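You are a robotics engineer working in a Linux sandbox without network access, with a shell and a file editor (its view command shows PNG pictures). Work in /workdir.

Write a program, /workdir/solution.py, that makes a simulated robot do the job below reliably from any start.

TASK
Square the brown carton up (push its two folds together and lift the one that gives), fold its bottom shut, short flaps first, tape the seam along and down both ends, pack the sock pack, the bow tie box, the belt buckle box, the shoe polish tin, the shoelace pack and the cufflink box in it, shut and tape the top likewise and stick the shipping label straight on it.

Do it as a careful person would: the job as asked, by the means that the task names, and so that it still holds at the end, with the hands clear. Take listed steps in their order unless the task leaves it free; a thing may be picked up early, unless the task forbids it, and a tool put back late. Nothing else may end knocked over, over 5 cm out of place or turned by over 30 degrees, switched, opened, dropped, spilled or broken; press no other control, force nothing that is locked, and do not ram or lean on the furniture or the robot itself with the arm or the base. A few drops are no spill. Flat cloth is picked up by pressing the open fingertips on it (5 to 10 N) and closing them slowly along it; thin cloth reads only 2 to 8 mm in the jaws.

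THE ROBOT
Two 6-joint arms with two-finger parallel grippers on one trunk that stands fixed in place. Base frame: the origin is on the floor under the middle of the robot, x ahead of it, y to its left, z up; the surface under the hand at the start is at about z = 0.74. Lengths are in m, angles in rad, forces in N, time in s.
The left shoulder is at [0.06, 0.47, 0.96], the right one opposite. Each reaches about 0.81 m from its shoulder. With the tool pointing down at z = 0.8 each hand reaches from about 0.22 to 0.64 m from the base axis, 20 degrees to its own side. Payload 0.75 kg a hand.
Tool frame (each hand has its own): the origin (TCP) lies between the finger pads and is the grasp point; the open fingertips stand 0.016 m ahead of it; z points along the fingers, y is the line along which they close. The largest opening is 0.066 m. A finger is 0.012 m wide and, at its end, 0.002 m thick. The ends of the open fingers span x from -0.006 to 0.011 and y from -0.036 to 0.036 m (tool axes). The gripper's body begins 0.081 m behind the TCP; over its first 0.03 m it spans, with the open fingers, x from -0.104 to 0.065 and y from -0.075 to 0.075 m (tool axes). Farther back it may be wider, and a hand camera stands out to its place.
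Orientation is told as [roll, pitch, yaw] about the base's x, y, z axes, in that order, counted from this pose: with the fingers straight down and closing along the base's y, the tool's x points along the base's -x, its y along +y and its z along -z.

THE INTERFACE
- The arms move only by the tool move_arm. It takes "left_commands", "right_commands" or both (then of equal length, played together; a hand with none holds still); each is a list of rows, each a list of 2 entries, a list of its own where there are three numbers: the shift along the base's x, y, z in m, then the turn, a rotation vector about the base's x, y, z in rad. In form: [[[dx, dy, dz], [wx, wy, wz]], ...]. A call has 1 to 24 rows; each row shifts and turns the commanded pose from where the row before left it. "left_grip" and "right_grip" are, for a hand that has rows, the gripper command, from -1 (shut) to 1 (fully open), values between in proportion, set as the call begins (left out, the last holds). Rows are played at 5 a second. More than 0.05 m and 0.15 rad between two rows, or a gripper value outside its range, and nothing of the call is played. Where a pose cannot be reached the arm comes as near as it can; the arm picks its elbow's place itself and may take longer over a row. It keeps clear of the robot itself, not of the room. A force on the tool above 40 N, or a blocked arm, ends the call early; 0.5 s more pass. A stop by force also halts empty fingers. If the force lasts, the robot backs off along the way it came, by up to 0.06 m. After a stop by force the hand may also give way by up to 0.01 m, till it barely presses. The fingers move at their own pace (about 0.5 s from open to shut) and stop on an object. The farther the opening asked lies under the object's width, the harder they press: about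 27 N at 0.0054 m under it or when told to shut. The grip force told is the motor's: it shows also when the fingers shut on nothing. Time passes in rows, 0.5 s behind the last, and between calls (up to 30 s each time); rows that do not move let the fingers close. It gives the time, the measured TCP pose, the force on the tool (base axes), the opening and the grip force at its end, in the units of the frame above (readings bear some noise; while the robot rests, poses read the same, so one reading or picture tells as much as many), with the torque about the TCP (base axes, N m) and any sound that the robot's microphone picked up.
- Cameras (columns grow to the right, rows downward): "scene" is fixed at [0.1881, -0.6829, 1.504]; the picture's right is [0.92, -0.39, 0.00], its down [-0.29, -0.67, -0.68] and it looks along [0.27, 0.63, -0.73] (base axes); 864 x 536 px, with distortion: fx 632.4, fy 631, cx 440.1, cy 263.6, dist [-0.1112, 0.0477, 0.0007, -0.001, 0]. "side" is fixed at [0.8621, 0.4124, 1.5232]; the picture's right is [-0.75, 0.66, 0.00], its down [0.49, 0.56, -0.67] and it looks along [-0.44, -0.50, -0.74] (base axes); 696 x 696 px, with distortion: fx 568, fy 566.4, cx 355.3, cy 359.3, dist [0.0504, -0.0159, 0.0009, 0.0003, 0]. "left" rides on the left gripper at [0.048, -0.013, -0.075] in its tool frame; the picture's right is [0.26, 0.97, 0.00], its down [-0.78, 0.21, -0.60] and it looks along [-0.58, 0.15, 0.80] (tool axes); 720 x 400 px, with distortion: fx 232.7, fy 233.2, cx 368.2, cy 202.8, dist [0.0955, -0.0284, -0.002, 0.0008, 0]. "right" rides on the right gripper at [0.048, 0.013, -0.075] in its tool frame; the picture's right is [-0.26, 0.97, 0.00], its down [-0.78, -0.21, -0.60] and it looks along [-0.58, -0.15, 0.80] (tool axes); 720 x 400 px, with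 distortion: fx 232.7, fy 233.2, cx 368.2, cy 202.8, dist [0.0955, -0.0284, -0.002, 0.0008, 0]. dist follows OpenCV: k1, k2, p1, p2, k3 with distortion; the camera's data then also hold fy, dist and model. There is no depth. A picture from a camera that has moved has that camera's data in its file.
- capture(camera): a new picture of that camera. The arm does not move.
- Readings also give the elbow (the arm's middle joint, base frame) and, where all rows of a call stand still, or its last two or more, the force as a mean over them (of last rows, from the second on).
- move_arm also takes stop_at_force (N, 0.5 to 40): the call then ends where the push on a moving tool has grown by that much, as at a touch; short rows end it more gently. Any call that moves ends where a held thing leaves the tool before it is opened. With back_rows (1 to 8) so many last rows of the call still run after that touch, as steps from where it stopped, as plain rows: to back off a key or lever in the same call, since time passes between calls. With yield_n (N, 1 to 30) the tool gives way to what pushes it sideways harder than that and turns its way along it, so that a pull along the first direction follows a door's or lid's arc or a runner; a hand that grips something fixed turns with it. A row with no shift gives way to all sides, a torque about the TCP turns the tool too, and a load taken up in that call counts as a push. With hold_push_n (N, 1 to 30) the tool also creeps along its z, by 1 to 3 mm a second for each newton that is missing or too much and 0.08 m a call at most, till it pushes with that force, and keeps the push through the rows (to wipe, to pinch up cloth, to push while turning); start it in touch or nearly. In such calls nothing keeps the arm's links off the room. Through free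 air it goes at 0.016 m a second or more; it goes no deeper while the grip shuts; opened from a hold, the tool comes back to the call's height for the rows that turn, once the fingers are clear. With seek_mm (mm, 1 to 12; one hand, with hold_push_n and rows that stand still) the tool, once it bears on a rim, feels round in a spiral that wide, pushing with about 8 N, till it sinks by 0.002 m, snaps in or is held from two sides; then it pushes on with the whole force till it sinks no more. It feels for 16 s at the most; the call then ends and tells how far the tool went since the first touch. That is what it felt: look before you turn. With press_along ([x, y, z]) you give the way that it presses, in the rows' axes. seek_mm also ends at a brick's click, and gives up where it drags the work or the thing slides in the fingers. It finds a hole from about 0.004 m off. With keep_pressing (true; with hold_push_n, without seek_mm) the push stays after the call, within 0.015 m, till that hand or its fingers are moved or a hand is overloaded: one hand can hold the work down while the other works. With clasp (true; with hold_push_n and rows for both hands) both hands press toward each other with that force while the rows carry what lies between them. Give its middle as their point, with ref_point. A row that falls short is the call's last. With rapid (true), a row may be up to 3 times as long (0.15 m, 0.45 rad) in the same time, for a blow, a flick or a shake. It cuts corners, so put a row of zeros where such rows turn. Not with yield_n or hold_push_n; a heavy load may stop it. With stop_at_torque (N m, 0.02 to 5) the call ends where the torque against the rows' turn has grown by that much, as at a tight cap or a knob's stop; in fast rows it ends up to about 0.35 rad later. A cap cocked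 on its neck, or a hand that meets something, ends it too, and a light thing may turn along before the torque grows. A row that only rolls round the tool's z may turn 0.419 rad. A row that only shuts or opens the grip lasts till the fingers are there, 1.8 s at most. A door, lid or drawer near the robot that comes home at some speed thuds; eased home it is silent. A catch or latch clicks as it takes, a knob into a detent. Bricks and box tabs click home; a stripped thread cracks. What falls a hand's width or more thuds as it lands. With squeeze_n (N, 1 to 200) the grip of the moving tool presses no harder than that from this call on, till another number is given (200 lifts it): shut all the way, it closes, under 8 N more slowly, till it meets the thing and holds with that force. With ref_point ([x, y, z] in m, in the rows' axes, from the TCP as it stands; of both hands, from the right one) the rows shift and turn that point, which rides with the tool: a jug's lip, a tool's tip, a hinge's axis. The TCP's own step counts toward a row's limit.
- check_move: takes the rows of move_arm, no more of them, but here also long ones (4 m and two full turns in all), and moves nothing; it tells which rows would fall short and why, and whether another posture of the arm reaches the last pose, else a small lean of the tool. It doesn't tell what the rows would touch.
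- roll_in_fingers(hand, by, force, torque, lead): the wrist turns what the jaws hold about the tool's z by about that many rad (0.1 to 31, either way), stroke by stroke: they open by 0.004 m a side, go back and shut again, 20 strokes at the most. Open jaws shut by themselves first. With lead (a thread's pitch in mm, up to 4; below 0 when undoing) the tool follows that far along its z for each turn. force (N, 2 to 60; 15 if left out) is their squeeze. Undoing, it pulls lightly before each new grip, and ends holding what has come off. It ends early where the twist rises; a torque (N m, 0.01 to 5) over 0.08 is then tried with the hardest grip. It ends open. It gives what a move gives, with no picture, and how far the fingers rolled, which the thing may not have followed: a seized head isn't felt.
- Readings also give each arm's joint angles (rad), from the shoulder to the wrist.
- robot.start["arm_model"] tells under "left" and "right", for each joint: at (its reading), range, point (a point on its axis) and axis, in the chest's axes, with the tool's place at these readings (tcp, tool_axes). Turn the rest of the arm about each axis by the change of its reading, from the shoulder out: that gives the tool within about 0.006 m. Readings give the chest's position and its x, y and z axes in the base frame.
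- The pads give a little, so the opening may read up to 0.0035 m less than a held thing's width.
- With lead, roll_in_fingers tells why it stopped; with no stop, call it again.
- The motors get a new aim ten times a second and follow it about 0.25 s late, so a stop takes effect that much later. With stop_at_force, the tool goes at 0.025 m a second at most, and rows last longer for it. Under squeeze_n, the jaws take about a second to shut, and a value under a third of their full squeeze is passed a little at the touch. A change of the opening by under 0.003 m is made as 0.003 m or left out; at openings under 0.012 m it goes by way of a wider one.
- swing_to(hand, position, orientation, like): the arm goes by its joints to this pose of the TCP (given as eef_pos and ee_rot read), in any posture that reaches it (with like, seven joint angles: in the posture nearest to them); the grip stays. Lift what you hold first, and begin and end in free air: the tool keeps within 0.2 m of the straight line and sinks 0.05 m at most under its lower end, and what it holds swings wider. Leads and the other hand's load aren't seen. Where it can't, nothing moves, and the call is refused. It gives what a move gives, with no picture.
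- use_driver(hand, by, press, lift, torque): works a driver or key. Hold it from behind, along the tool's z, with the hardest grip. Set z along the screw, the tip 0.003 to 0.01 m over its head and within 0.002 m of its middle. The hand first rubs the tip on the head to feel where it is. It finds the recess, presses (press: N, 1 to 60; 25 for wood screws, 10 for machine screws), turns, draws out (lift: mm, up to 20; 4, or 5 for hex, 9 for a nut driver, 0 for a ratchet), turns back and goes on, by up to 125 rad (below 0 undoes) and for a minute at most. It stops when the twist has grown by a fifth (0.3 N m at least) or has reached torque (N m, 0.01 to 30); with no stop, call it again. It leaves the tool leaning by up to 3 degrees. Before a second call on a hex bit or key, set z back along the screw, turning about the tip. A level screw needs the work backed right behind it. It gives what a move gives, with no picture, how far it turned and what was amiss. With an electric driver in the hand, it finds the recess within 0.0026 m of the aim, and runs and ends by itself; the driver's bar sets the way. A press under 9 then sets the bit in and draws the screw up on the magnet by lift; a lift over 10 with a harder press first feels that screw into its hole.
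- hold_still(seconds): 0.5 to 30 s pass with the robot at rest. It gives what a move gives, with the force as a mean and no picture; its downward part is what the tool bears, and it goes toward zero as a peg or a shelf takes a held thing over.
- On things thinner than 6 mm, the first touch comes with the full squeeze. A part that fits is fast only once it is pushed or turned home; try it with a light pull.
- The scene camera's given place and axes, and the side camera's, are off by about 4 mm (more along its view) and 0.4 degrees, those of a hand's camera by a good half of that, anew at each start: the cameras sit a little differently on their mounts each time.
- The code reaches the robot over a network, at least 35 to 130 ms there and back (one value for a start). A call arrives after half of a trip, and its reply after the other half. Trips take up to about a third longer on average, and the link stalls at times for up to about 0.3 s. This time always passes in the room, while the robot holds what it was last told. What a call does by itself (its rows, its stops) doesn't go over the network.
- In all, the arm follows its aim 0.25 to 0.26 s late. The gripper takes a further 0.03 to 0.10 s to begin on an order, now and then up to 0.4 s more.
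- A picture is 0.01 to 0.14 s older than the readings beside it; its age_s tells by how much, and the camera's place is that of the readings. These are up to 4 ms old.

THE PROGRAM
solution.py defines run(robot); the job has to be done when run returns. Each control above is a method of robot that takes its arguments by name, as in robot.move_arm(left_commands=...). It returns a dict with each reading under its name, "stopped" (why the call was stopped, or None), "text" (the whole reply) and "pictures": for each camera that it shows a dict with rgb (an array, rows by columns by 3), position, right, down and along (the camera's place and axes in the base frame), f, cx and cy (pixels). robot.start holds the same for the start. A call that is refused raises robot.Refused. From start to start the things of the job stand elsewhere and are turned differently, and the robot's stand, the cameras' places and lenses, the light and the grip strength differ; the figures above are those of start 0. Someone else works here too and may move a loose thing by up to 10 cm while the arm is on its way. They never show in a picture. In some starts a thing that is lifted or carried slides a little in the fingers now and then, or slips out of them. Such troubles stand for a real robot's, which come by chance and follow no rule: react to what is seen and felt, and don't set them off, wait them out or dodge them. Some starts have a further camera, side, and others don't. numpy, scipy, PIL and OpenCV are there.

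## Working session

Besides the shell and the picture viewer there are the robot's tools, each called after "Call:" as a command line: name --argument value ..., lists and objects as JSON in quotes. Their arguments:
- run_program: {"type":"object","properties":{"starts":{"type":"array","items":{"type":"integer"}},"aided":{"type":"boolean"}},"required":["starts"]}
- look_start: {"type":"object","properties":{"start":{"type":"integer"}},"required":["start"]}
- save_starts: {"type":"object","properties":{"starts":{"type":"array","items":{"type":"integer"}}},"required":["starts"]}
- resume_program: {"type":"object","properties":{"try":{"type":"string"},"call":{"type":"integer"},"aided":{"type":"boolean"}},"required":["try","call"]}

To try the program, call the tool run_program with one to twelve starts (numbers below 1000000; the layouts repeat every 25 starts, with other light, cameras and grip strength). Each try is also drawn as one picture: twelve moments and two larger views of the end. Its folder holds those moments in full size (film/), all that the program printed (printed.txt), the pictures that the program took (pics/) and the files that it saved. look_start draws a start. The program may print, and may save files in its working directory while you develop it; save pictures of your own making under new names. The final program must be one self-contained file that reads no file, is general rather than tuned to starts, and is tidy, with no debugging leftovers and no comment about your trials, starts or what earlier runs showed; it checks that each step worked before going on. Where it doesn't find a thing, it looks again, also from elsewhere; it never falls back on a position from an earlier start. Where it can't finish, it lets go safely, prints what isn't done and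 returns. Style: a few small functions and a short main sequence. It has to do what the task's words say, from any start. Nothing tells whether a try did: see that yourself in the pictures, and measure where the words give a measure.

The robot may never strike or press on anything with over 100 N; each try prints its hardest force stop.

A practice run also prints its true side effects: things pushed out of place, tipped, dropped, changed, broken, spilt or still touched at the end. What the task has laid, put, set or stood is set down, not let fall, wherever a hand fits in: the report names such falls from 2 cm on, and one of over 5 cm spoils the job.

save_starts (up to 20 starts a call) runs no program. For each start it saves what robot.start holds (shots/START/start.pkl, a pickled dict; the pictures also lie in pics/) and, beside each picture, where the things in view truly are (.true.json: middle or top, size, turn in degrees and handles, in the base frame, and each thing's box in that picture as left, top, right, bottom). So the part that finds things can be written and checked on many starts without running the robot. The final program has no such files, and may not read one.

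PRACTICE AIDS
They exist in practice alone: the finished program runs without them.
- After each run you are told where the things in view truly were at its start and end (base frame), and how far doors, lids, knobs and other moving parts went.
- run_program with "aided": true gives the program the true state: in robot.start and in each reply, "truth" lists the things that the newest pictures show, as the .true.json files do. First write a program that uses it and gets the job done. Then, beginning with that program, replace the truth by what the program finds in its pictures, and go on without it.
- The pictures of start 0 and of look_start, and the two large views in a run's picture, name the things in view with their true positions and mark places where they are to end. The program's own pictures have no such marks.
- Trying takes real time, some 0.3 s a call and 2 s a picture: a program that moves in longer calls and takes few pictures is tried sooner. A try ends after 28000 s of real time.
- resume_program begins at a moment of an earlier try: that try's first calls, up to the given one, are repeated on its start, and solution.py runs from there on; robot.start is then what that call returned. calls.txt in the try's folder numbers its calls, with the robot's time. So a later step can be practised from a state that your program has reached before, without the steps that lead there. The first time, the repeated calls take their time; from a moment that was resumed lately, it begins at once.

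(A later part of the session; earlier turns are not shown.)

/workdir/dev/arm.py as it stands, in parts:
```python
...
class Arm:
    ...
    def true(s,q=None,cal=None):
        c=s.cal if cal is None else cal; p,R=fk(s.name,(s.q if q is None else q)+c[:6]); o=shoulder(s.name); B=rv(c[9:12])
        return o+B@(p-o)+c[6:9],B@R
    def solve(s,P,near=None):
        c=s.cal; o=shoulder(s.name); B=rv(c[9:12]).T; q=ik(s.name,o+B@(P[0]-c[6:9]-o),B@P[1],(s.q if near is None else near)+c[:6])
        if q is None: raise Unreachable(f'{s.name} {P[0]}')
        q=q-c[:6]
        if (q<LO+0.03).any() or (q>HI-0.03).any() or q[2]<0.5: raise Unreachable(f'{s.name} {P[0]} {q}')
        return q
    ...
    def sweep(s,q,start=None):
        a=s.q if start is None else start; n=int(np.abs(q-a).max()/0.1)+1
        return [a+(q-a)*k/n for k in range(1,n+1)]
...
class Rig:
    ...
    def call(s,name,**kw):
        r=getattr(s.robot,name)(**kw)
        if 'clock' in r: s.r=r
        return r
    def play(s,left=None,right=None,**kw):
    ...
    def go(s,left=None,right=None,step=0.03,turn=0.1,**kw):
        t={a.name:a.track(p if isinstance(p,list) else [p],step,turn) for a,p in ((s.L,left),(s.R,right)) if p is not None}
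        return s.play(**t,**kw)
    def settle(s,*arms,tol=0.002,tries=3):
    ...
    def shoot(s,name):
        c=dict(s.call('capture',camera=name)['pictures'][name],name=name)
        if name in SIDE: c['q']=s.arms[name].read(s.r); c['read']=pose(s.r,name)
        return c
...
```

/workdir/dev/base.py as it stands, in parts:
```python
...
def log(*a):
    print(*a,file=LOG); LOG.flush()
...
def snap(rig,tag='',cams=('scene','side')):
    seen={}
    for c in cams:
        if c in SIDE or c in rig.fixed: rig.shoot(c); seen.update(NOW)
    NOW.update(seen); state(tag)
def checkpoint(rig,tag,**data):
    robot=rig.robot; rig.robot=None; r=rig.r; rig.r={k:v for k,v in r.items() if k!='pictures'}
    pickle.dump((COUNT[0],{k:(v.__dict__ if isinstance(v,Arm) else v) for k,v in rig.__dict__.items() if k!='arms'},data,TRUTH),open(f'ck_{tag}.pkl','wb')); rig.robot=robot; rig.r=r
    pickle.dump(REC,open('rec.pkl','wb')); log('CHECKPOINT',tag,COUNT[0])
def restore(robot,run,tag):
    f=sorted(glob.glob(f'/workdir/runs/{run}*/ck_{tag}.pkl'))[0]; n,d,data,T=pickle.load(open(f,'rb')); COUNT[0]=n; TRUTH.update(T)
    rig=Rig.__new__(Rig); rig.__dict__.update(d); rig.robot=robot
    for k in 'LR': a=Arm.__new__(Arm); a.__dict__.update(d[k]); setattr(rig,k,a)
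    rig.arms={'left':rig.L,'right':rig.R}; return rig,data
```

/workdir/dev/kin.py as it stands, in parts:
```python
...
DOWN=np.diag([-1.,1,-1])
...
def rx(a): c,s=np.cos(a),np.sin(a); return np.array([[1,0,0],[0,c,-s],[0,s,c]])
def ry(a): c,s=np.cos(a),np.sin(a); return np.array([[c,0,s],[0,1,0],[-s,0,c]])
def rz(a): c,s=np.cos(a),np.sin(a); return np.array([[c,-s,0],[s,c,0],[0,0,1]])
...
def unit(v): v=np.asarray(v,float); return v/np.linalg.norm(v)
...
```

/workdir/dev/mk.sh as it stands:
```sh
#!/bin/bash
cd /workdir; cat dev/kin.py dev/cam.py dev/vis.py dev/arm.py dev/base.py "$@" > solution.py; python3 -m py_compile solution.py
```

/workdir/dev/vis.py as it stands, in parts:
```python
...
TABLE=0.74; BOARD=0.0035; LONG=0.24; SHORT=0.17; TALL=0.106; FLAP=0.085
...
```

Call:
resume_program --try "006_start24" --call 34 --aided true

```text
start 24: the program ran to its end; ended at 84 s after 35 calls; force stops 0; side effects: none; picture: runs/011_start24/film.png
truly, at the start (base frame, m): brown carton middle [0.43, -0.035, 0.742], turned -90.0 degrees; sock pack middle [0.289, 0.184, 0.759], turned 62.0 degrees; brown carton inside top [0.383, -0.035, 0.828], turned -90.0 degrees; bow tie box middle [0.507, 0.162, 0.753], turned 92.0 degrees; belt buckle box middle [0.39, 0.277, 0.752], turned -87.0 degrees; shoe polish tin middle [0.467, 0.264, 0.751], turned 97.0 degrees; shoelace pack middle [0.601, 0.116, 0.75], turned -1.0 degrees; cufflink box middle [0.305, 0.275, 0.755], turned -95.0 degrees; shipping label middle [0.59, 0.225, 0.815], turned -90.0 degrees; small sail middle [0.355, 0.381, 0.779], turned -90.0 degrees; small sail middle [0.355, 0.436, 0.779], turned -90.0 degrees; topmast middle [0.49, 0.355, 0.783], turned -70.0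 degrees; brown carton front bottom flap middle [0.334, -0.035, 0.742], turned to 0.0 degrees (shut 90.0, open 0.0); brown carton back bottom flap middle [0.334, -0.205, 0.752], turned to 0.0 degrees (shut 90.0, open 0.0); brown carton left bottom flap middle [0.338, 0.0, 0.749], turned to 0.0 degrees (shut 90.0, open 0.0); brown carton back wall middle [0.43, -0.205, 0.752], turned to 178.0 degrees (shut 90.0, open 0.0)
truly, at the end (base frame, m): brown carton middle [0.43, -0.032, 0.742], turned -91.0 degrees; sock pack middle [0.289, 0.184, 0.759], turned 62.0 degrees; brown carton inside top [0.383, -0.031, 0.828], turned -91.0 degrees; bow tie box middle [0.507, 0.162, 0.753], turned 92.0 degrees; belt buckle box middle [0.39, 0.277, 0.752], turned -87.0 degrees; shoe polish tin middle [0.467, 0.264, 0.751], turned 97.0 degrees; shoelace pack middle [0.601, 0.116, 0.75], turned -1.0 degrees; cufflink box middle [0.305, 0.275, 0.755], turned -95.0 degrees; shipping label middle [0.59, 0.225, 0.815], turned -90.0 degrees; brown carton left wall middle [0.43, 0.008, 0.773], turned to 18.9 degrees (shut 90.0, open 0.0); brown carton right wall middle [0.427, -0.233, 0.769], turned to 18.9 degrees (shut 90.0, open 0.0); brown carton back wall middle [0.428, -0.193, 0.801], turned to 161.1 degrees (shut 90.0, open 0.0); brown carton left bottom flap middle [0.338, 0.01, 0.773], turned to 0.0 degrees (shut 90.0, open 0.0); brown carton left top flap middle [0.523, 0.007, 0.773], turned to 0.0 degrees (shut 90.0, open 0.0); brown carton right bottom flap middle [0.335, -0.232, 0.769], turned to -0.0 degrees (shut 90.0, open 0.0); blue tape gun middle [0.448, -0.435, 0.769], turned 2.0 degrees
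truly, parts that move: brown carton front bottom flap turns from 90 (shut) to 0 (open) degrees: 0 at the start, 0 to 0 on the way, 0 at the end; brown carton back bottom flap turns from 90 (shut) to 0 (open) degrees: 0 at the start, 0 to 0 on the way, 0 at the end; brown carton left bottom flap turns from 90 (shut) to 0 (open) degrees: 0 at the start, 0 to 0 on the way, 0 at the end; brown carton back wall turns from 90 (shut) to 0 (open) degrees: 178 at the start, 104.2 to 178 on the way, 161.1 at the end; brown carton left wall turns from 90 (shut) to 0 (open) degrees: 2 at the start, 2 to 75.8 on the way, 18.9 at the end; brown carton right wall turns from 90 (shut) to 0 (open) degrees: 2 at the start, 2 to 75.8 on the way, 18.9 at the end; brown carton right bottom flap turns from 90 (shut) to 0 (open) degrees: -0 at the start, -0 to -0 on the way, -0 at the end; brown carton left top flap turns from 90 (shut) to 0 (open) degrees: 0 at the start, 0 to 0 on the way, 0 at the end
```

```bash
cd /workdir; W=100 dev/lg '##| r at|!!|CHECK'| tail -32; python3 dev/mont.py 0 side 0.55 4 100,100,696,600 3:15
```

```text
39 r at [ 0.43 -0.345 0.76 ] err [0 1 1] rot [ 0 -6 19] F [-6.1,1.6,5.6] w 0.0 q [ 0.12 0.52 2.03 0.
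40 r at [ 0.439 -0.342 0.759] err [ 9 -9 3] rot [ 1 -17 -13] F [-9.6,-3.4,13.2] w 0.0 q [ 0.13 0.53 
41 r at [ 0.439 -0.335 0.76 ] err [ 9 -1 3] rot [ 1 -20 -5] F [-2.5,-10.1,8.9] w 0.0 q [ 0.15 0.53 2
 ## 42 12 ([0.43,-0.036,0.742],-90.0,0) inside [0.382,-0.036,0.828] | wall 2 2 | bot . 0 . . | top .
43 r at [ 0.439 -0.334 0.76 ] err [ 9 -1 3] rot [ 3 -25 -3] F [-1.4,-20.2,9.5] w 0.0 q [ 0.15 0.53 2
 ## 44 24 ([0.429,-0.036,0.742],-90.0,0) inside [0.382,-0.036,0.829] | wall 2 2 | bot . 0 . . | top 
45 r at [ 0.438 -0.334 0.768] err [ 7 -1 3] rot [ 2 -26 6] F [7.1,-18.9,-7.0] w 0.0 q [ 0.15 0.51 2.
 ## 46 24 ([0.428,-0.036,0.742],-90.0,0) inside [0.381,-0.036,0.828] | wall 4.8 4.8 | bot . 0 . . | 
47 r at [ 0.436 -0.333 0.783] err [ 6 -2 3] rot [ 0 -20 1] F [5.2,-21.3,-5.3] w 0.0 q [ 0.16 0.47 2.
 ## 48 24 ([0.428,-0.036,0.742],-90.0,0) inside [0.381,-0.036,0.828] | wall 9.7 9.7 | bot . 0 . . | 
49 r at [ 0.435 -0.326 0.81 ] err [ 4 -2 2] rot [ 1 -12 9] F [0.1,-17.1,-2.9] w 0.0 q [ 0.17 0.4 2.0
 ## 50 20 ([0.427,-0.036,0.742],-90.0,0) inside [0.38,-0.036,0.828] | wall 19 19 | bot . 0 . . | top
51 r at [ 0.435 -0.307 0.85 ] err [ 5 -4 2] rot [ 4 -14 1] F [-1.4,-11.9,-1.2] w 0.0 q [ 0.22 0.31 1
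 ## 52 14 ([0.427,-0.036,0.742],-90.0,0) inside [0.38,-0.036,0.828] | wall 33.5 33.5 | bot . 0 . -0 
53 r at [ 0.436 -0.277 0.885] err [ 6 -4 4] rot [ 3 -12 0] F [-0.9,-8.7,1.1] w 0.0 q [ 0.3 0.27 1.91
 ## 54 10 ([0.428,-0.036,0.742],-90.0,0) inside [0.381,-0.036,0.829] | wall 49.2 49.2 | bot . 0 . -0
55 r at [ 0.436 -0.237 0.91 ] err [ 5 -2 6] rot [ 10 -21 3] F [-2.7,-6.3,1.4] w 0.0 q [0.39 0.25 1.8
 ## 56 7 ([0.429,-0.037,0.742],-90.0,0) inside [0.382,-0.037,0.829] | wall 65.4 65.4 | bot . 0 . -0 
57 r at [ 0.437 -0.209 0.921] err [ 6 -1 6] rot [ 13 -11 4] F [-8.6,-8.2,9.7] w 0.0 q [0.45 0.28 1.7
 ## 58 6 ([0.429,-0.037,0.742],-90.0,0) inside [0.382,-0.037,0.829] | wall 75.8 75.8 | bot . 0 . -0 
CHECKPOINT 75 59
60 r at [ 0.438 -0.23 0.912] err [ 7 -9 2] rot [ 2 -10 -10] F [8.0,3.7,-0.7] w 0.0 q [0.41 0.27 1.8 
 ## 61 70.0 ([0.431,-0.033,0.742],-90.0,0) inside None | wall 66.5 66.5 | bot . 0 . -0 | top . 0 0 -
62 r at [ 0.437 -0.256 0.899] err [ 6 -7 1] rot [ 1 -6 -11] F [8.8,3.0,-2.3] w 0.0 q [0.35 0.26 1.86
 ## 63 59.99999999999999 ([0.43,-0.033,0.742],-90.0,0) inside None | wall 56.5 56.5 | bot . 0 . -0 |
64 r at [ 0.436 -0.28 0.879] err [ 5 -7 -2] rot [ 3 -1 -6] F [0.0,0.2,3.6] w 0.0 q [ 0.29 0.28 1.91 
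 ## 65 50.0 ([0.43,-0.032,0.742],-91.0,0) inside None | wall 46.2 46.2 | bot . 0 . -0 | top . 0 0 -0
66 r at [ 0.434 -0.3 0.858] err [ 4 -6 -1] rot [ 4 -3 -9] F [0.8,1.2,3.6] w 0.0 q [ 0.24 0.3 1.96 0.
 ## 67 40.0 ([0.43,-0.032,0.742],-91.0,0) inside [0.383,-0.031,0.828] | wall 35.4 35.4 | bot . 0 . -
68 r at [ 0.433 -0.315 0.833] err [ 2 -4 -2] rot [ 5 -3 -7] F [1.1,0.8,4.1] w 0.0 q [ 0.2 0.34 2. 0.
 ## 69 29.999999999999996 ([0.43,-0.032,0.742],-91.0,0) inside [0.383,-0.031,0.828] | wall 18.9 18.9
CHECKPOINT end 69
/workdir/runs/011_start24 12
```

View /workdir/v/m.png

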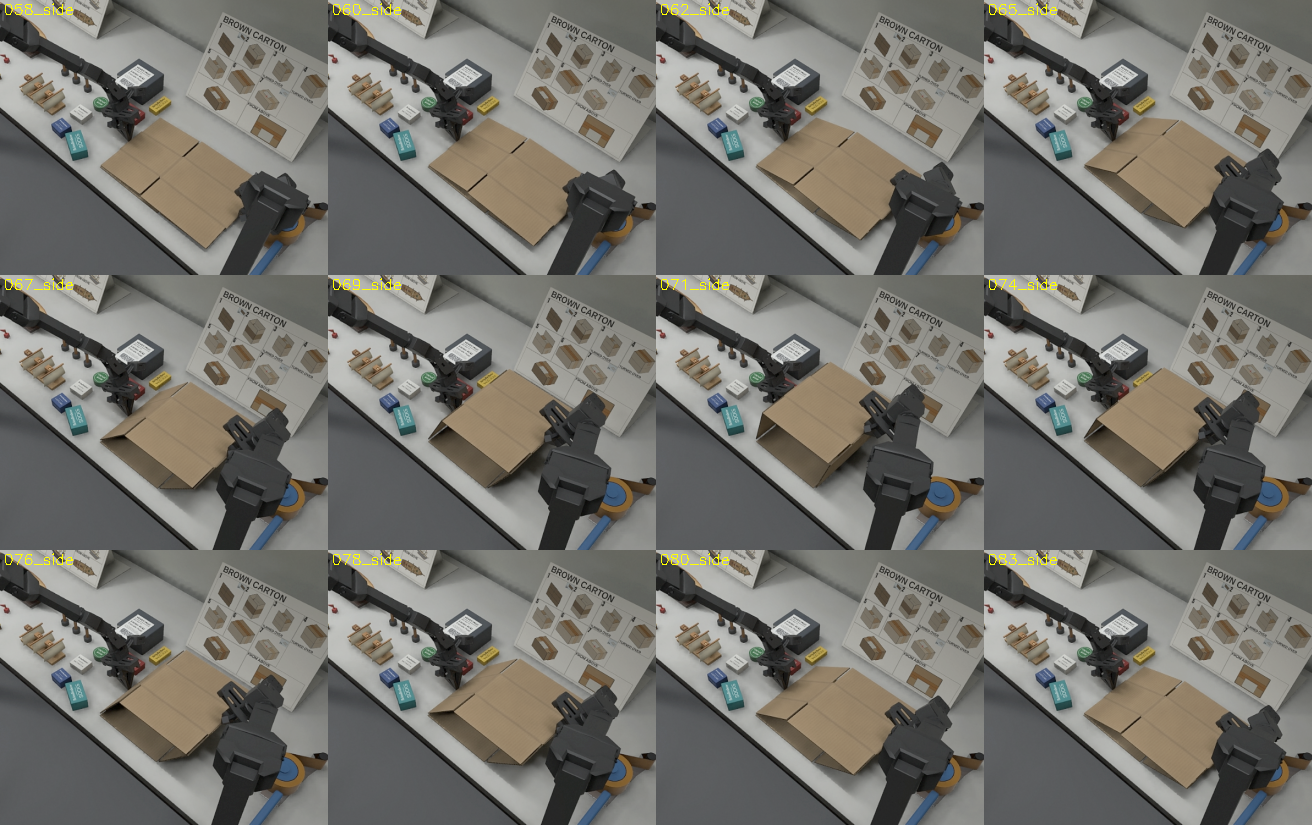

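```bash
cd /workdir
cat > dev/e6.py <<'E'
def tip(P,R,y=0): return (np.array(P,float)-R@[0.002,y,0.016],R)
def run(robot):
    rig,d=restore(robot,'011','75'); L,R=rig.L,rig.R; C=rz(0); o=np.array([0.429,-0.037,TABLE]); W=lambda x,y,z:o+C@[x,y,z]; n0=np.array([0,0,1.5,0,1,0]); rad=np.radians
    Lp=lambda t,y=0.123,z=0.0:tip(W(0,y,z),C@rx(-rad(t))@DOWN)
    Rp=lambda th:tip(W(0,-0.29+0.17*(1-np.cos(rad(th))),0.17*np.sin(rad(th))-0.008),C@rx(rad(27))@DOWN)
    R.push=L.push=np.zeros(3)
    rig.go(left=Lp(27,0.124,0.004),right=Rp(76)); rig.go(left=Lp(30,0.16,0.08)); snap(rig,'left off',['side'])
    rig.go(right=Rp(90),step=0.01); snap(rig,'90',['side'])
    H=W(-0.049,0.1235,0.09)
    def F(f,r=0.05,off=0):
        f=rad(f); hd=np.interp(f,[0,2.2],[-0.9,0.2]); return tip(H+[-r*np.cos(f)-off*np.sin(f),-r*np.sin(f)+off*np.cos(f),0],rz(hd)@ry(-1.45)@DOWN)
    rig.go(left=(F(0,off=0.04)[0]+[0,0,0.03],F(0)[1]))
    rig.go(left=F(0,off=0.02))
    for top in (45,90,110,130):
        rig.go(left=[F(f) for f in np.arange(0,top+1,5.0)[::-3][::-1]],step=0.02); snap(rig,f'fold {top}',['side'])
        rig.go(left=[F(f,off=0.005) for f in np.arange(0,top+1,5.0)[::-3]],step=0.02); snap(rig,'free',['side'])
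    rig.call('hold_still',seconds=20); snap(rig,'later',['side','left'])
    checkpoint(rig,'flap')
    rig.go(right=Rp(75),step=0.01); snap(rig,'75',['side'])
    rig.go(right=Rp(60),step=0.01); snap(rig,'60',['side'])
E
dev/mk.sh dev/e6.py
```

```text
(no output)
```

Call:
resume_program --try "011_start24" --call 59 --aided true

```text
start 24: the program crashed; ended at 82 s after 5 calls; force stops 0; side effects: prize carton right is still touched; prize carton back is still touched; picture: runs/012_start24/film.png
truly, at the start (base frame, m): brown carton middle [0.43, -0.035, 0.742], turned -90.0 degrees; sock pack middle [0.289, 0.184, 0.759], turned 62.0 degrees; brown carton inside top [0.383, -0.035, 0.828], turned -90.0 degrees; bow tie box middle [0.507, 0.162, 0.753], turned 92.0 degrees; belt buckle box middle [0.39, 0.277, 0.752], turned -87.0 degrees; shoe polish tin middle [0.467, 0.264, 0.751], turned 97.0 degrees; shoelace pack middle [0.601, 0.116, 0.75], turned -1.0 degrees; cufflink box middle [0.305, 0.275, 0.755], turned -95.0 degrees; shipping label middle [0.59, 0.225, 0.815], turned -90.0 degrees; small sail middle [0.355, 0.381, 0.779], turned -90.0 degrees; small sail middle [0.355, 0.436, 0.779], turned -90.0 degrees; topmast middle [0.49, 0.355, 0.783], turned -70.0 degrees; brown carton front bottom flap middle [0.334, -0.035, 0.742], turned to 0.0 degrees (shut 90.0, open 0.0); brown carton back bottom flap middle [0.334, -0.205, 0.752], turned to 0.0 degrees (shut 90.0, open 0.0); brown carton left bottom flap middle [0.338, 0.0, 0.749], turned to 0.0 degrees (shut 90.0, open 0.0); brown carton back wall middle [0.43, -0.205, 0.752], turned to 178.0 degrees (shut 90.0, open 0.0)
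truly, at the end (base frame, m): brown carton middle [0.431, 0.015, 0.742], turned -90.0 degrees; sock pack middle [0.289, 0.184, 0.759], turned 62.0 degrees; bow tie box middle [0.509, 0.179, 0.753], turned 89.0 degrees; belt buckle box middle [0.39, 0.277, 0.752], turned -87.0 degrees; shoe polish tin middle [0.467, 0.264, 0.751], turned 97.0 degrees; shoelace pack middle [0.606, 0.133, 0.75], turned -26.0 degrees; cufflink box middle [0.305, 0.275, 0.755], turned -95.0 degrees; shipping label middle [0.59, 0.225, 0.815], turned -90.0 degrees; brown carton left wall middle [0.431, 0.107, 0.824], turned to 69.5 degrees (shut 90.0, open 0.0); brown carton left bottom flap middle [0.338, 0.107, 0.824], turned to 0.0 degrees (shut 90.0, open 0.0); brown carton left top flap middle [0.523, 0.106, 0.823], turned to 2.5 degrees (shut 90.0, open 0.0); brown carton right wall middle [0.431, -0.136, 0.823], turned to 69.5 degrees (shut 90.0, open 0.0); brown carton back wall middle [0.431, -0.044, 0.905], turned to 110.5 degrees (shut 90.0, open 0.0); brown carton right top flap middle [0.523, -0.136, 0.823], turned to -0.0 degrees (shut 90.0, open 0.0); brown carton right bottom flap middle [0.339, -0.136, 0.823], turned to -0.0 degrees (shut 90.0, open 0.0); brown carton back top flap middle [0.527, -0.044, 0.905], turned to 0.0 degrees (shut 90.0, open 0.0)
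truly, parts that move: brown carton front bottom flap turns from 90 (shut) to 0 (open) degrees: 0 at the start, 0 to 0 on the way, 0 at the end; brown carton back bottom flap turns from 90 (shut) to 0 (open) degrees: 0 at the start, 0 to 0 on the way, 0 at the end; brown carton left bottom flap turns from 90 (shut) to 0 (open) degrees: 0 at the start, 0 to 0 on the way, 0 at the end; brown carton back wall turns from 90 (shut) to 0 (open) degrees: 178 at the start, 104.2 to 178 on the way, 110.5 at the end; brown carton left wall turns from 90 (shut) to 0 (open) degrees: 2 at the start, 2 to 75.8 on the way, 69.5 at the end; brown carton right wall turns from 90 (shut) to 0 (open) degrees: 2 at the start, 2 to 75.8 on the way, 69.5 at the end; brown carton right bottom flap turns from 90 (shut) to 0 (open) degrees: -0 at the start, -0 to -0 on the way, -0 at the end; brown carton left top flap turns from 90 (shut) to 0 (open) degrees: 0 at the start, 0 to 2.5 on the way, 2.5 at the end
Traceback (most recent call last):
  File "solution.py", line 309, in run
    rig.go(left=(F(0,off=0.04)[0]+[0,0,0.03],F(0)[1]))
    ~~~~~~^^^^^^^^^^^^^^^^^^^^^^^^^^^^^^^^^^^^^^^^^^^^
  File "solution.py", line 203, in go
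    t={a.name:a.track(p if isinstance(p,list) else [p],step,turn) for a,p in ((s.L,left),(s.R,right)) if p is not None}
              ~~~~~~~^^^^^^^^^^^^^^^^^^^^^^^^^^^^^^^^^^^^^^^^^^^^
  File "solution.py", line 166, in track
    for k in range(1,n+1): q=s.solve((a[0]+d*k/n,rv(t*k/n)@a[1]),q); out.append(q)
                             ~~~~~~~^^^^^^^^^^^^^^^^^^^^^^^^^^^^^^^
  File "solution.py", line 160, in solve
    if (q<LO+0.03).any() or (q>HI-0.03).any() or q[2]<0.5: raise Unreachable(f'{s.name} {P[0]} {q}')
                                                           ^^^^^^^^^^^^^^^^^^^^^^^^^^^^^^^^^^^^^^^^^
<run_path>.Unreachable: left [0.3549 0.1363 0.8545] [ 0.7995  0.3375  2.4056  3.0438  0.7416 -2.7899]
```

```bash
cd /workdir; W=130 dev/lg '##|!!|CHECK'| tail -32; python3 dev/mont.py 0 side 0.55 4 100,100,696,600 1:13
```

```text
 ## 62 left off ([0.431,0.013,0.75],-90.0,4) inside None | wall 52.6 52.6 | bot . 0 . -0 | top . 0.9 0 -0 | gun None
 ## 64 90 ([0.431,0.015,0.742],-90.0,0) inside None | wall 69.5 69.5 | bot . 0 . -0 | top . 2.5 0 -0 | gun None
                             ~~~~~~~^^^^^^^^^^^^^^^^^^^^^^^^^^^^^^^
  File "solution.py", line 160, in solve
    if (q<LO+0.03).any() or (q>HI-0.03).any() or q[2]<0.5: raise Unreachable(f'{s.name} {P[0]} {q}')
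                                                           ^^^^^^^^^^^^^^^^^^^^^^^^^^^^^^^^^^^^^^^^^
<run_path>.Unreachable: left [0.3549 0.1363 0.8545] [ 0.7995  0.3375  2.4056  3.0438  0.7416 -2.7899]
/workdir/runs/012_start24 1
```

View /workdir/v/m.png

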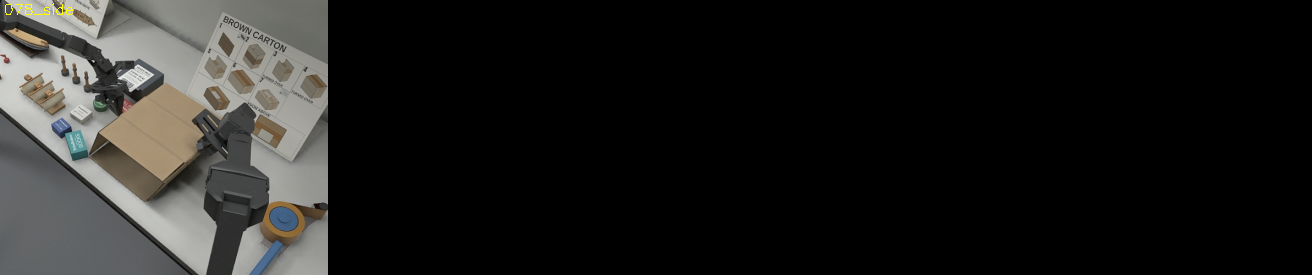

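```bash
cd /workdir; cat > dev/e5.py <<'E'
def tip(P,R,y=0): return (np.array(P,float)-R@[0.002,y,0.016],R)
def ang(rig):
    rig.shoot('side'); return NOW.get('brown carton right wall',NOW.get('brown carton left wall',{})).get('now'),NOW.get('brown carton',{}).get('centre',[0,0,0])[2]
def run(robot):
    rig,d=restore(robot,'006','cal'); L,R=rig.L,rig.R; f=d['flat']; C=rz(f[2]); o=np.array([f[0],f[1],TABLE]); W=lambda x,y,z:o+C@[x,y,z]; n0=np.array([0,0,1.5,0,1,0]); rad=np.radians
    Lp=lambda t,y=0.123,z=0.0:tip(W(0,y,z),C@rx(-rad(t))@DOWN)
    Rp=lambda t,y,z:tip(W(0,-0.29+y,z),C@rx(rad(t))@DOWN,-0.033)
    up=lambda P,z:(P[0]+[0,0,z],P[1])
    rig.play(left=L.sweep(L.solve(up(Lp(25,0.13),0.08),n0)),right=R.sweep(R.solve(up(Rp(5,-0.012,0),0.08),n0)),left_grip=-1,right_grip=1)
    tl=27
    for tr,zr in [(11,0.002),(8,0.005),(6,0.007),(4.5,0.009),(8,0.008)]:
        L.push=R.push=np.zeros(3); 
        rig.go(left=Lp(tl,0.132,0.006),right=Rp(tr,-0.012,zr+0.002)); rig.settle(L,R,tol=0.001)
        rig.go(left=Lp(tl,0.123,-0.001),right=Rp(tr,0,zr),step=0.005); out=[]; L.way[:]=0; rig.shoot('right')
        for F,dz in [(8,0),(8,0.009),(12,0.009),(16,0.009),(20,0.009),(24,0.009),(28,0.009)]:
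            u=C@[0,1,0]; R.push=F*u; L.push=-0.9*F*u+[0,0,-1]
            ok=rig.go(left=[Lp(tl,0.123,-0.001)]*2,right=Rp(tr,0,zr+dz),step=0.01); a=ang(rig); out.append((F,rig.r['right_force'][1],a))
            if not ok or (a[0] or 0)>2.5: break
        L.push=R.push=np.zeros(3); rig.go(left=[Lp(tl,0.123,-0.001)]*3,right=Rp(tr,0,zr)); rig.go(left=Lp(tl,0.132,0.003),right=Rp(tr,-0.012,zr+0.002))
        log('RES',tl,tr,out[1:],'after',ang(rig),NOW['brown carton']['centre'])
        if abs(NOW['brown carton']['centre'][1]+0.035)>0.008: break
    checkpoint(rig,'end')
E
dev/mk.sh dev/e5.py
```

```text
(no output)
```

Call:
resume_program --try "006_start24" --call 34 --aided true

```text
start 24: the program ran to its end; ended at 118 s after 92 calls; force stops 0; side effects: none; picture: runs/013_start24/film.png
truly, at the start (base frame, m): brown carton middle [0.43, -0.035, 0.742], turned -90.0 degrees; sock pack middle [0.289, 0.184, 0.759], turned 62.0 degrees; brown carton inside top [0.383, -0.035, 0.828], turned -90.0 degrees; bow tie box middle [0.507, 0.162, 0.753], turned 92.0 degrees; belt buckle box middle [0.39, 0.277, 0.752], turned -87.0 degrees; shoe polish tin middle [0.467, 0.264, 0.751], turned 97.0 degrees; shoelace pack middle [0.601, 0.116, 0.75], turned -1.0 degrees; cufflink box middle [0.305, 0.275, 0.755], turned -95.0 degrees; shipping label middle [0.59, 0.225, 0.815], turned -90.0 degrees; small sail middle [0.355, 0.381, 0.779], turned -90.0 degrees; small sail middle [0.355, 0.436, 0.779], turned -90.0 degrees; topmast middle [0.49, 0.355, 0.783], turned -70.0 degrees; brown carton front bottom flap middle [0.334, -0.035, 0.742], turned to 0.0 degrees (shut 90.0, open 0.0); brown carton back bottom flap middle [0.334, -0.205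, 0.752], turned to 0.0 degrees (shut 90.0, open 0.0); brown carton left bottom flap middle [0.338, 0.0, 0.749], turned to 0.0 degrees (shut 90.0, open 0.0); brown carton back wall middle [0.43, -0.205, 0.752], turned to 178.0 degrees (shut 90.0, open 0.0)
truly, at the end (base frame, m): brown carton middle [0.432, -0.032, 0.742], turned -89.0 degrees; sock pack middle [0.289, 0.184, 0.759], turned 62.0 degrees; brown carton inside top [0.385, -0.033, 0.828], turned -89.0 degrees; bow tie box middle [0.507, 0.162, 0.753], turned 92.0 degrees; belt buckle box middle [0.39, 0.277, 0.752], turned -87.0 degrees; shoe polish tin middle [0.467, 0.264, 0.751], turned 97.0 degrees; shoelace pack middle [0.601, 0.116, 0.75], turned -1.0 degrees; cufflink box middle [0.305, 0.275, 0.755], turned -95.0 degrees; shipping label middle [0.59, 0.225, 0.815], turned -90.0 degrees; brown carton left wall middle [0.432, 0.003, 0.749], turned to 2.0 degrees (shut 90.0, open 0.0); brown carton back wall middle [0.435, -0.202, 0.752], turned to 178.0 degrees (shut 90.0, open 0.0); brown carton right bottom flap middle [0.343, -0.239, 0.745], turned to -0.0 degrees (shut 90.0, open 0.0); brown carton left top flap middle [0.524, 0.004, 0.749], turned to 0.0 degrees (shut 90.0, open 0.0); blue tape gun middle [0.439, -0.443, 0.769], turned 5.0 degrees; brown carton back bottom flap middle [0.339, -0.204, 0.752], turned to 0.0 degrees (shut 90.0, open 0.0); brown carton left bottom flap middle [0.339, 0.001, 0.749], turned to 0.0 degrees (shut 90.0, open 0.0)
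truly, parts that move: brown carton front bottom flap turns from 90 (shut) to 0 (open) degrees: 0 at the start, 0 to 0 on the way, 0 at the end; brown carton back bottom flap turns from 90 (shut) to 0 (open) degrees: 0 at the start, 0 to 0 on the way, 0 at the end; brown carton left bottom flap turns from 90 (shut) to 0 (open) degrees: 0 at the start, 0 to 0 on the way, 0 at the end; brown carton back wall turns from 90 (shut) to 0 (open) degrees: 178 at the start, 173.3 to 178 on the way, 178 at the end; brown carton right wall turns from 90 (shut) to 0 (open) degrees: 2 at the start, 2 to 2 on the way, 2 at the end; brown carton left wall turns from 90 (shut) to 0 (open) degrees: 2 at the start, 2 to 6.7 on the way, 2 at the end; brown carton right bottom flap turns from 90 (shut) to 0 (open) degrees: -0 at the start, -0 to -0 on the way, -0 at the end; brown carton right top flap turns from 90 (shut) to 0 (open) degrees: -0 at the start, -0 to -0 on the way, -0 at the end
```

```bash
cd /workdir; W=230 dev/lg 'RES|!!'; python3 dev/mont.py 0 right 0.6 3
```

```text
RES 27 11 [(8,-7.6,(2.0,0.745)),(12,-10.0,(2.0,0.745)),(16,-12.0,(2.0,0.745)),(20,-17.9,(2.0,0.745)),(24,-20.1,(2.0,0.745)),(28,-23.3,(2.0,0.746))] after (2.0,0.742) [0.431,-0.032,0.742]
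RES 27 8 [(8,-7.0,(2.0,0.744)),(12,-10.7,(2.0,0.745)),(16,-12.2,(5.7,0.742))] after (2.0,0.742) [0.431,-0.033,0.742]
RES 27 6 [(8,-6.2,(2.0,0.745)),(12,-11.1,(2.0,0.745)),(16,-11.8,(6.3,0.742))] after (2.0,0.742) [0.431,-0.034,0.742]
RES 27 4.5 [(8,-6.6,(2.0,0.745)),(12,-9.9,(2.0,0.745)),(16,-13.6,(2.0,0.745)),(20,-15.8,(6.7,0.742))] after (2.0,0.742) [0.432,-0.033,0.742]
RES 27 8 [(8,-5.3,(2.0,0.745)),(12,-8.5,(6.0,0.742))] after (2.0,0.742) [0.432,-0.032,0.742]
/workdir/runs/013_start24 5
```

```bash
cd /workdir; cat > dev/e5.py <<'E'
def tip(P,R,y=0): return (np.array(P,float)-R@[0.002,y,0.016],R)
def run(robot):
    rig,d=restore(robot,'006','cal'); L,R=rig.L,rig.R; f=d['flat']; C=rz(f[2]); o=np.array([f[0],f[1],TABLE]); W=lambda x,y,z:o+C@[x,y,z]; n0=np.array([0,0,1.5,0,1,0]); rad=np.radians
    Lp=lambda t,y=0.123,z=0.0:tip(W(0,y,z),C@rx(-rad(t))@DOWN)
    Rp=lambda t,y,z:tip(W(0,-0.29+y,z),C@rx(rad(t))@DOWN,-0.033)
    up=lambda P,z:(P[0]+[0,0,z],P[1])
    arc=lambda th,t=8:Rp(t,0.17*(1-np.cos(rad(th))),0.17*np.sin(rad(th))+0.001-0.004*min(th/60,1))
    rig.play(left=L.sweep(L.solve(up(Lp(25,0.13),0.08),n0)),right=R.sweep(R.solve(up(Rp(5,-0.012,0),0.08),n0)),left_grip=-1,right_grip=1)
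    rig.go(left=Lp(27,0.132,0.006),right=Rp(8,-0.012,0.009)); rig.settle(L,R,tol=0.001)
    rig.go(left=Lp(27,0.123,-0.001),right=Rp(8,0,0.007),step=0.005); L.way[:]=0
    for F,th in [(10,2),(22,2),(22,5),(22,10),(16,20),(10,35),(6,50),(4,65)]:
        y,z=0.17*(1-np.cos(rad(th))),0.17*np.sin(rad(th)); u=C@unit([0,0.41-y,-z]); R.push=F*u; L.push=-F*u*[1,1,0]*0.9+[0,0,-1]
        ok=rig.go(left=[Lp(27,0.123,-0.001)]*3,right=arc(th),step=0.01)
    snap(rig,F,['side']); R.push=np.array([0,3,-3.]); L.push=np.array([0,-3,0]); rig.go(left=Lp(27,0.123,-0.001),right=arc(74),step=0.01); snap(rig,74,['side'])
    R.push=np.array([0,2,-5.]); L.push=np.zeros(3); rig.go(left=Lp(27,0.123,0.001),right=arc(78),step=0.01); rig.go(left=Lp(30,0.17,0.1)); snap(rig,'left off',['side'])
    rig.go(right=[arc(84),arc(90)],step=0.01); snap(rig,90,['side']); checkpoint(rig,'90')
    c=NOW['brown carton']['centre']; H=np.array([c[0]-0.049,c[1]+0.1235,0.83])
    def F(f,r=0.05,off=0):
        f=rad(f); hd=np.interp(f,[0,2.2],[-0.5,0.2]); return tip(H+[-r*np.cos(f)-off*np.sin(f),-r*np.sin(f)+off*np.cos(f),0],rz(hd)@ry(-1.45)@DOWN)
    rig.play(left=L.sweep(L.solve(up(F(0,off=0.05),0.07),np.array([0.8,0.3,2.4,0,-0.7,0]))))
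    rig.go(left=F(0,off=0.02))
    for top in (45,90,110,130):
        rig.go(left=[F(f) for f in np.arange(0,top+1,5.0)[::-3][::-1]],step=0.02); snap(rig,f'fold {top}',['side'])
        rig.go(left=[F(f,off=0.005) for f in np.arange(0,top+1,5.0)[::-3]],step=0.02); snap(rig,'free',['side'])
    rig.call('hold_still',seconds=20); snap(rig,'later',['side','left'])
    checkpoint(rig,'flap')
E
dev/mk.sh dev/e5.py
```

```text
(no output)
```

Call:
resume_program --try "006_start24" --call 34 --aided true

```text
start 24: the program ran to its end; ended at 124 s after 43 calls; force stops 0; side effects: prize carton right is still touched; prize carton back is still touched; picture: runs/014_start24/film.png
truly, at the start (base frame, m): brown carton middle [0.43, -0.035, 0.742], turned -90.0 degrees; sock pack middle [0.289, 0.184, 0.759], turned 62.0 degrees; brown carton inside top [0.383, -0.035, 0.828], turned -90.0 degrees; bow tie box middle [0.507, 0.162, 0.753], turned 92.0 degrees; belt buckle box middle [0.39, 0.277, 0.752], turned -87.0 degrees; shoe polish tin middle [0.467, 0.264, 0.751], turned 97.0 degrees; shoelace pack middle [0.601, 0.116, 0.75], turned -1.0 degrees; cufflink box middle [0.305, 0.275, 0.755], turned -95.0 degrees; shipping label middle [0.59, 0.225, 0.815], turned -90.0 degrees; small sail middle [0.355, 0.381, 0.779], turned -90.0 degrees; small sail middle [0.355, 0.436, 0.779], turned -90.0 degrees; topmast middle [0.49, 0.355, 0.783], turned -70.0 degrees; brown carton front bottom flap middle [0.334, -0.035, 0.742], turned to 0.0 degrees (shut 90.0, open 0.0); brown carton back bottom flap middle [0.334, -0.205, 0.752], turned to 0.0 degrees (shut 90.0, open 0.0); brown carton left bottom flap middle [0.338, 0.0, 0.749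], turned to 0.0 degrees (shut 90.0, open 0.0); brown carton back wall middle [0.43, -0.205, 0.752], turned to 178.0 degrees (shut 90.0, open 0.0)
truly, at the end (base frame, m): brown carton middle [0.462, -0.054, 0.743], turned -100.0 degrees; sock pack middle [0.289, 0.184, 0.759], turned 62.0 degrees; brown carton inside top [0.414, -0.045, 0.829], turned -100.0 degrees; bow tie box middle [0.507, 0.162, 0.753], turned 92.0 degrees; belt buckle box middle [0.39, 0.277, 0.752], turned -87.0 degrees; shoe polish tin middle [0.467, 0.264, 0.751], turned 97.0 degrees; shoelace pack middle [0.601, 0.116, 0.75], turned -1.0 degrees; cufflink box middle [0.305, 0.275, 0.755], turned -95.0 degrees; shipping label middle [0.59, 0.225, 0.815], turned -90.0 degrees; brown carton left bottom flap middle [0.393, 0.076, 0.829], turned to 20.2 degrees (shut 90.0, open 0.0); brown carton back wall middle [0.462, -0.037, 0.916], turned to 84.6 degrees (shut 90.0, open 0.0); brown carton right wall middle [0.44, -0.165, 0.829], turned to 95.4 degrees (shut 90.0, open 0.0); brown carton back bottom flap middle [0.368, -0.02, 0.915], turned to -1.2 degrees (shut 90.0, open 0.0); brown carton back top flap middle [0.557, -0.055, 0.917], turned to 0.0 degrees (shut 90.0, open 0.0); brown carton right bottom flap middle [0.349, -0.148, 0.828], turned to -0.0 degrees (shut 90.0, open 0.0); brown carton right top flap middle [0.531, -0.182, 0.831], turned to -0.0 degrees (shut 90.0, open 0.0)
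truly, parts that move: brown carton front bottom flap turns from 90 (shut) to 0 (open) degrees: 0 at the start, 0 to 1 on the way, 1 at the end; brown carton back bottom flap turns from 90 (shut) to 0 (open) degrees: 0 at the start, -2.1 to 0.1 on the way, -1.2 at the end; brown carton left bottom flap turns from 90 (shut) to 0 (open) degrees: 0 at the start, 0 to 56.4 on the way, 20.2 at the end; brown carton back wall turns from 90 (shut) to 0 (open) degrees: 178 at the start, 84.6 to 178 on the way, 84.6 at the end; brown carton right wall turns from 90 (shut) to 0 (open) degrees: 2 at the start, 2 to 95.4 on the way, 95.4 at the end; brown carton left wall turns from 90 (shut) to 0 (open) degrees: 2 at the start, 2 to 94.7 on the way, 94.7 at the end; brown carton right bottom flap turns from 90 (shut) to 0 (open) degrees: -0 at the start, -0 to -0 on the way, -0 at the end; brown carton right top flap turns from 90 (shut) to 0 (open) degrees: -0 at the start, -0 to -0 on the way, -0 at the end
```

```bash
cd /workdir; W=130 dev/lg '##|!!|CHECK'| tail -32; python3 dev/mont.py 0 side 0.55 4 100,100,696,600 2:14
```

```text
 ## 49 4 ([0.431,-0.034,0.742],-89.0,0) inside [0.384,-0.035,0.829] | wall 62.8 62.8 | bot . 0 0 . | top . 0 0 . | gun None
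 ## 51 74 ([0.431,-0.034,0.742],-89.0,0) inside [0.384,-0.035,0.829] | wall 72.5 72.5 | bot . 0 0 . | top . 0 0 . | gun None
 ## 54 left off ([0.432,-0.034,0.742],-89.0,0) inside [0.385,-0.034,0.828] | wall 76 76 | bot . 0 0 . | top . 0 0 . | gun None
 ## 56 90 ([0.432,-0.033,0.742],-89.0,0) inside [0.385,-0.034,0.828] | wall 90.2 90.2 | bot . 0 0 . | top . 0 0 . | gun None
CHECKPOINT 90 56
 ## 60 fold 45 ([0.432,-0.036,0.742],-85.0,0) inside [0.385,-0.041,0.828] | wall 86.3 86.3 | bot . 12.9 0.1 . | top . . 0 -0 | gun
 ## 62 free ([0.428,-0.035,0.742],-83.0,0) inside [0.38,-0.041,0.829] | wall 88.8 88.8 | bot . 1.4 0.1 . | top . . 0 -0 | gun None
 !! ['the left wrist leant on something,up to 9 N']
 ## 64 fold 90 ([0.451,-0.045,0.742],-92.0,0) inside [0.403,-0.043,0.828] | wall 89.1 89.1 | bot 0.5 56.4 0.1 . | top . . 0 . | gu
 !! ['the left wrist leant on something,up to 6 N']
 ## 66 free ([0.448,-0.044,0.742],-91.0,1) inside [0.4,-0.043,0.829] | wall 91.5 91.5 | bot . 26.3 0.1 -0 | top . . 0 . | gun None
 ## 68 fold 110 ([0.465,-0.054,0.742],-100.0,1) inside [0.418,-0.046,0.829] | wall 94 94 | bot 0.9 54.2 -2.1 . | top . . 0 . | gun
 !! ['the left wrist leant on something,up to 14 N']
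 ## 70 free ([0.462,-0.052,0.743],-99.0,1) inside [0.414,-0.045,0.829] | wall 94.1 . | bot . 27.2 -1.2 -0 | top . . 0 -0 | gun Non
 !! ['the left wrist leant on something,up to 7 N']
 ## 72 fold 130 ([0.464,-0.054,0.743],-100.0,1) inside [0.416,-0.045,0.829] | wall 94.7 94.7 | bot 1 19.9 -1.2 . | top . . 0 . | g
 !! ['the left wrist leant on something,up to 10 N']
 ## 74 free ([0.463,-0.054,0.743],-100.0,1) inside [0.416,-0.045,0.829] | wall 94.9 . | bot . 20.2 -1.2 -0 | top . . 0 -0 | gun No
 ## 77 later ([0.462,-0.054,0.743],-100.0,1) inside [0.414,-0.045,0.829] | wall 95.4 . | bot . 20.2 -1.2 -0 | top . . 0 -0 | gun N
CHECKPOINT flap 77
/workdir/runs/014_start24 12
```

View /workdir/v/m.png

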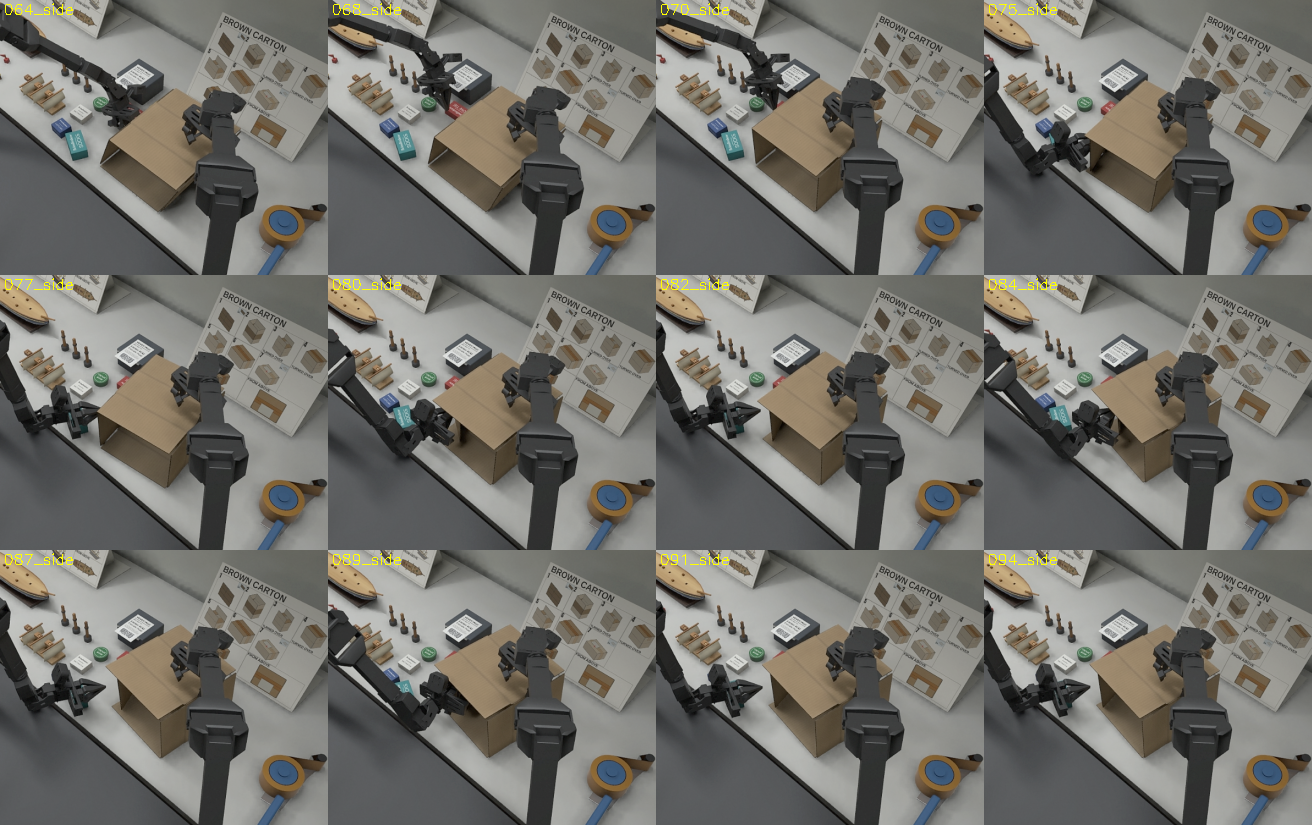

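```bash
cd /workdir
cat > dev/e6.py <<'E'
def tip(P,R,y=0): return (np.array(P,float)-R@[0.002,y,0.016],R)
def run(robot):
    rig,d=restore(robot,'014','90'); L,R=rig.L,rig.R; rad=np.radians; up=lambda P,z:(P[0]+[0,0,z],P[1])
    R.push=np.array([0,1,-12.]); rig.play(right=[R.q]*2)
    H=np.array([0.432-0.049,-0.033+0.1235,0.829])
    def F(f,r=0.045,off=0):
        f=rad(f); hd=np.interp(f,[0,2.2],[-0.5,0.15]); return tip(H+[-r*np.cos(f)-off*np.sin(f),-r*np.sin(f)+off*np.cos(f),0],rz(hd)@ry(-1.55)@DOWN@rz(np.pi/2))
    log(F(0)[1])
    rig.play(left=L.sweep(L.solve(up(F(0,off=0.05),0.1),np.array([0.8,0.3,2.4,0,-0.7,1.5]))))
    rig.go(left=up(F(0,off=0.04),0.04)); rig.go(left=F(0,off=0.02))
    for top in (60,90,110,130,150):
        rig.go(left=[F(f) for f in np.arange(0,top+1,5.0)[::-3][::-1]],step=0.02); snap(rig,f'fold {top}',['side','left'])
        rig.go(left=[F(f,off=0.005) for f in np.arange(0,top+1,5.0)[::-3]],step=0.02); snap(rig,'free',['side','left'])
    rig.call('hold_still',seconds=20); snap(rig,'later',['side','left'])
    checkpoint(rig,'flap')
    R.push=np.zeros(3); rig.go(right=up(R.true(),0.0)); rig.go(right=up(R.true(),0.06)); snap(rig,'off',['side','left']);  rig.call('hold_still',seconds=10); snap(rig,'later',['side','left'])
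E
dev/mk.sh dev/e6.py
```

```text
(no output)
```

Call:
resume_program --try "014_start24" --call 56 --aided true

```text
start 24: the program ran to its end; ended at 134 s after 44 calls; force stops 0; side effects: none; picture: runs/015_start24/film.png
truly, at the start (base frame, m): brown carton middle [0.43, -0.035, 0.742], turned -90.0 degrees; sock pack middle [0.289, 0.184, 0.759], turned 62.0 degrees; brown carton inside top [0.383, -0.035, 0.828], turned -90.0 degrees; bow tie box middle [0.507, 0.162, 0.753], turned 92.0 degrees; belt buckle box middle [0.39, 0.277, 0.752], turned -87.0 degrees; shoe polish tin middle [0.467, 0.264, 0.751], turned 97.0 degrees; shoelace pack middle [0.601, 0.116, 0.75], turned -1.0 degrees; cufflink box middle [0.305, 0.275, 0.755], turned -95.0 degrees; shipping label middle [0.59, 0.225, 0.815], turned -90.0 degrees; small sail middle [0.355, 0.381, 0.779], turned -90.0 degrees; small sail middle [0.355, 0.436, 0.779], turned -90.0 degrees; topmast middle [0.49, 0.355, 0.783], turned -70.0 degrees; brown carton front bottom flap middle [0.334, -0.035, 0.742], turned to 0.0 degrees (shut 90.0, open 0.0); brown carton back bottom flap middle [0.334, -0.205, 0.752], turned to 0.0 degrees (shut 90.0, open 0.0); brown carton left bottom flap middle [0.338, 0.0, 0.749], turned to 0.0 degrees (shut 90.0, open 0.0); brown carton back wall middle [0.43, -0.205, 0.752], turned to 178.0 degrees (shut 90.0, open 0.0)
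truly, at the end (base frame, m): brown carton middle [0.424, 0.012, 0.742], turned -89.0 degrees; sock pack middle [0.289, 0.184, 0.759], turned 62.0 degrees; brown carton inside top [0.377, 0.011, 0.828], turned -89.0 degrees; bow tie box middle [0.508, 0.177, 0.753], turned 91.0 degrees; belt buckle box middle [0.39, 0.277, 0.752], turned -87.0 degrees; shoe polish tin middle [0.467, 0.264, 0.751], turned 97.0 degrees; shoelace pack middle [0.601, 0.116, 0.75], turned -1.0 degrees; cufflink box middle [0.305, 0.275, 0.755], turned -95.0 degrees; shipping label middle [0.59, 0.225, 0.815], turned -90.0 degrees; brown carton back wall middle [0.426, -0.13, 0.839], turned to 146.8 degrees (shut 90.0, open 0.0); brown carton back top flap middle [0.522, -0.129, 0.839], turned to 0.0 degrees (shut 90.0, open 0.0); brown carton back bottom flap middle [0.33, -0.132, 0.837], turned to 1.5 degrees (shut 90.0, open 0.0); brown carton left bottom flap middle [0.331, 0.061, 0.792], turned to -0.2 degrees (shut 90.0, open 0.0); small sail middle [0.355, 0.381, 0.779], turned -90.0 degrees; brown carton right top flap middle [0.519, -0.179, 0.789], turned to -0.0 degrees (shut 90.0, open 0.0); brown carton right bottom flap middle [0.334, -0.181, 0.789], turned to -0.0 degrees (shut 90.0, open 0.0)
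truly, parts that move: brown carton front bottom flap turns from 90 (shut) to 0 (open) degrees: 0 at the start, 0 to 0 on the way, 0 at the end; brown carton back bottom flap turns from 90 (shut) to 0 (open) degrees: 0 at the start, 0 to 1.6 on the way, 1.5 at the end; brown carton left bottom flap turns from 90 (shut) to 0 (open) degrees: 0 at the start, -0.2 to 0 on the way, -0.2 at the end; brown carton back wall turns from 90 (shut) to 0 (open) degrees: 178 at the start, 89.2 to 178 on the way, 146.8 at the end; brown carton right wall turns from 90 (shut) to 0 (open) degrees: 2 at the start, 2 to 90.8 on the way, 33.2 at the end; brown carton left wall turns from 90 (shut) to 0 (open) degrees: 2 at the start, 2 to 90.8 on the way, 90.3 at the end; brown carton right bottom flap turns from 90 (shut) to 0 (open) degrees: -0 at the start, -0 to -0 on the way, -0 at the end; brown carton right top flap turns from 90 (shut) to 0 (open) degrees: -0 at the start, -0 to -0 on the way, -0 at the end
```

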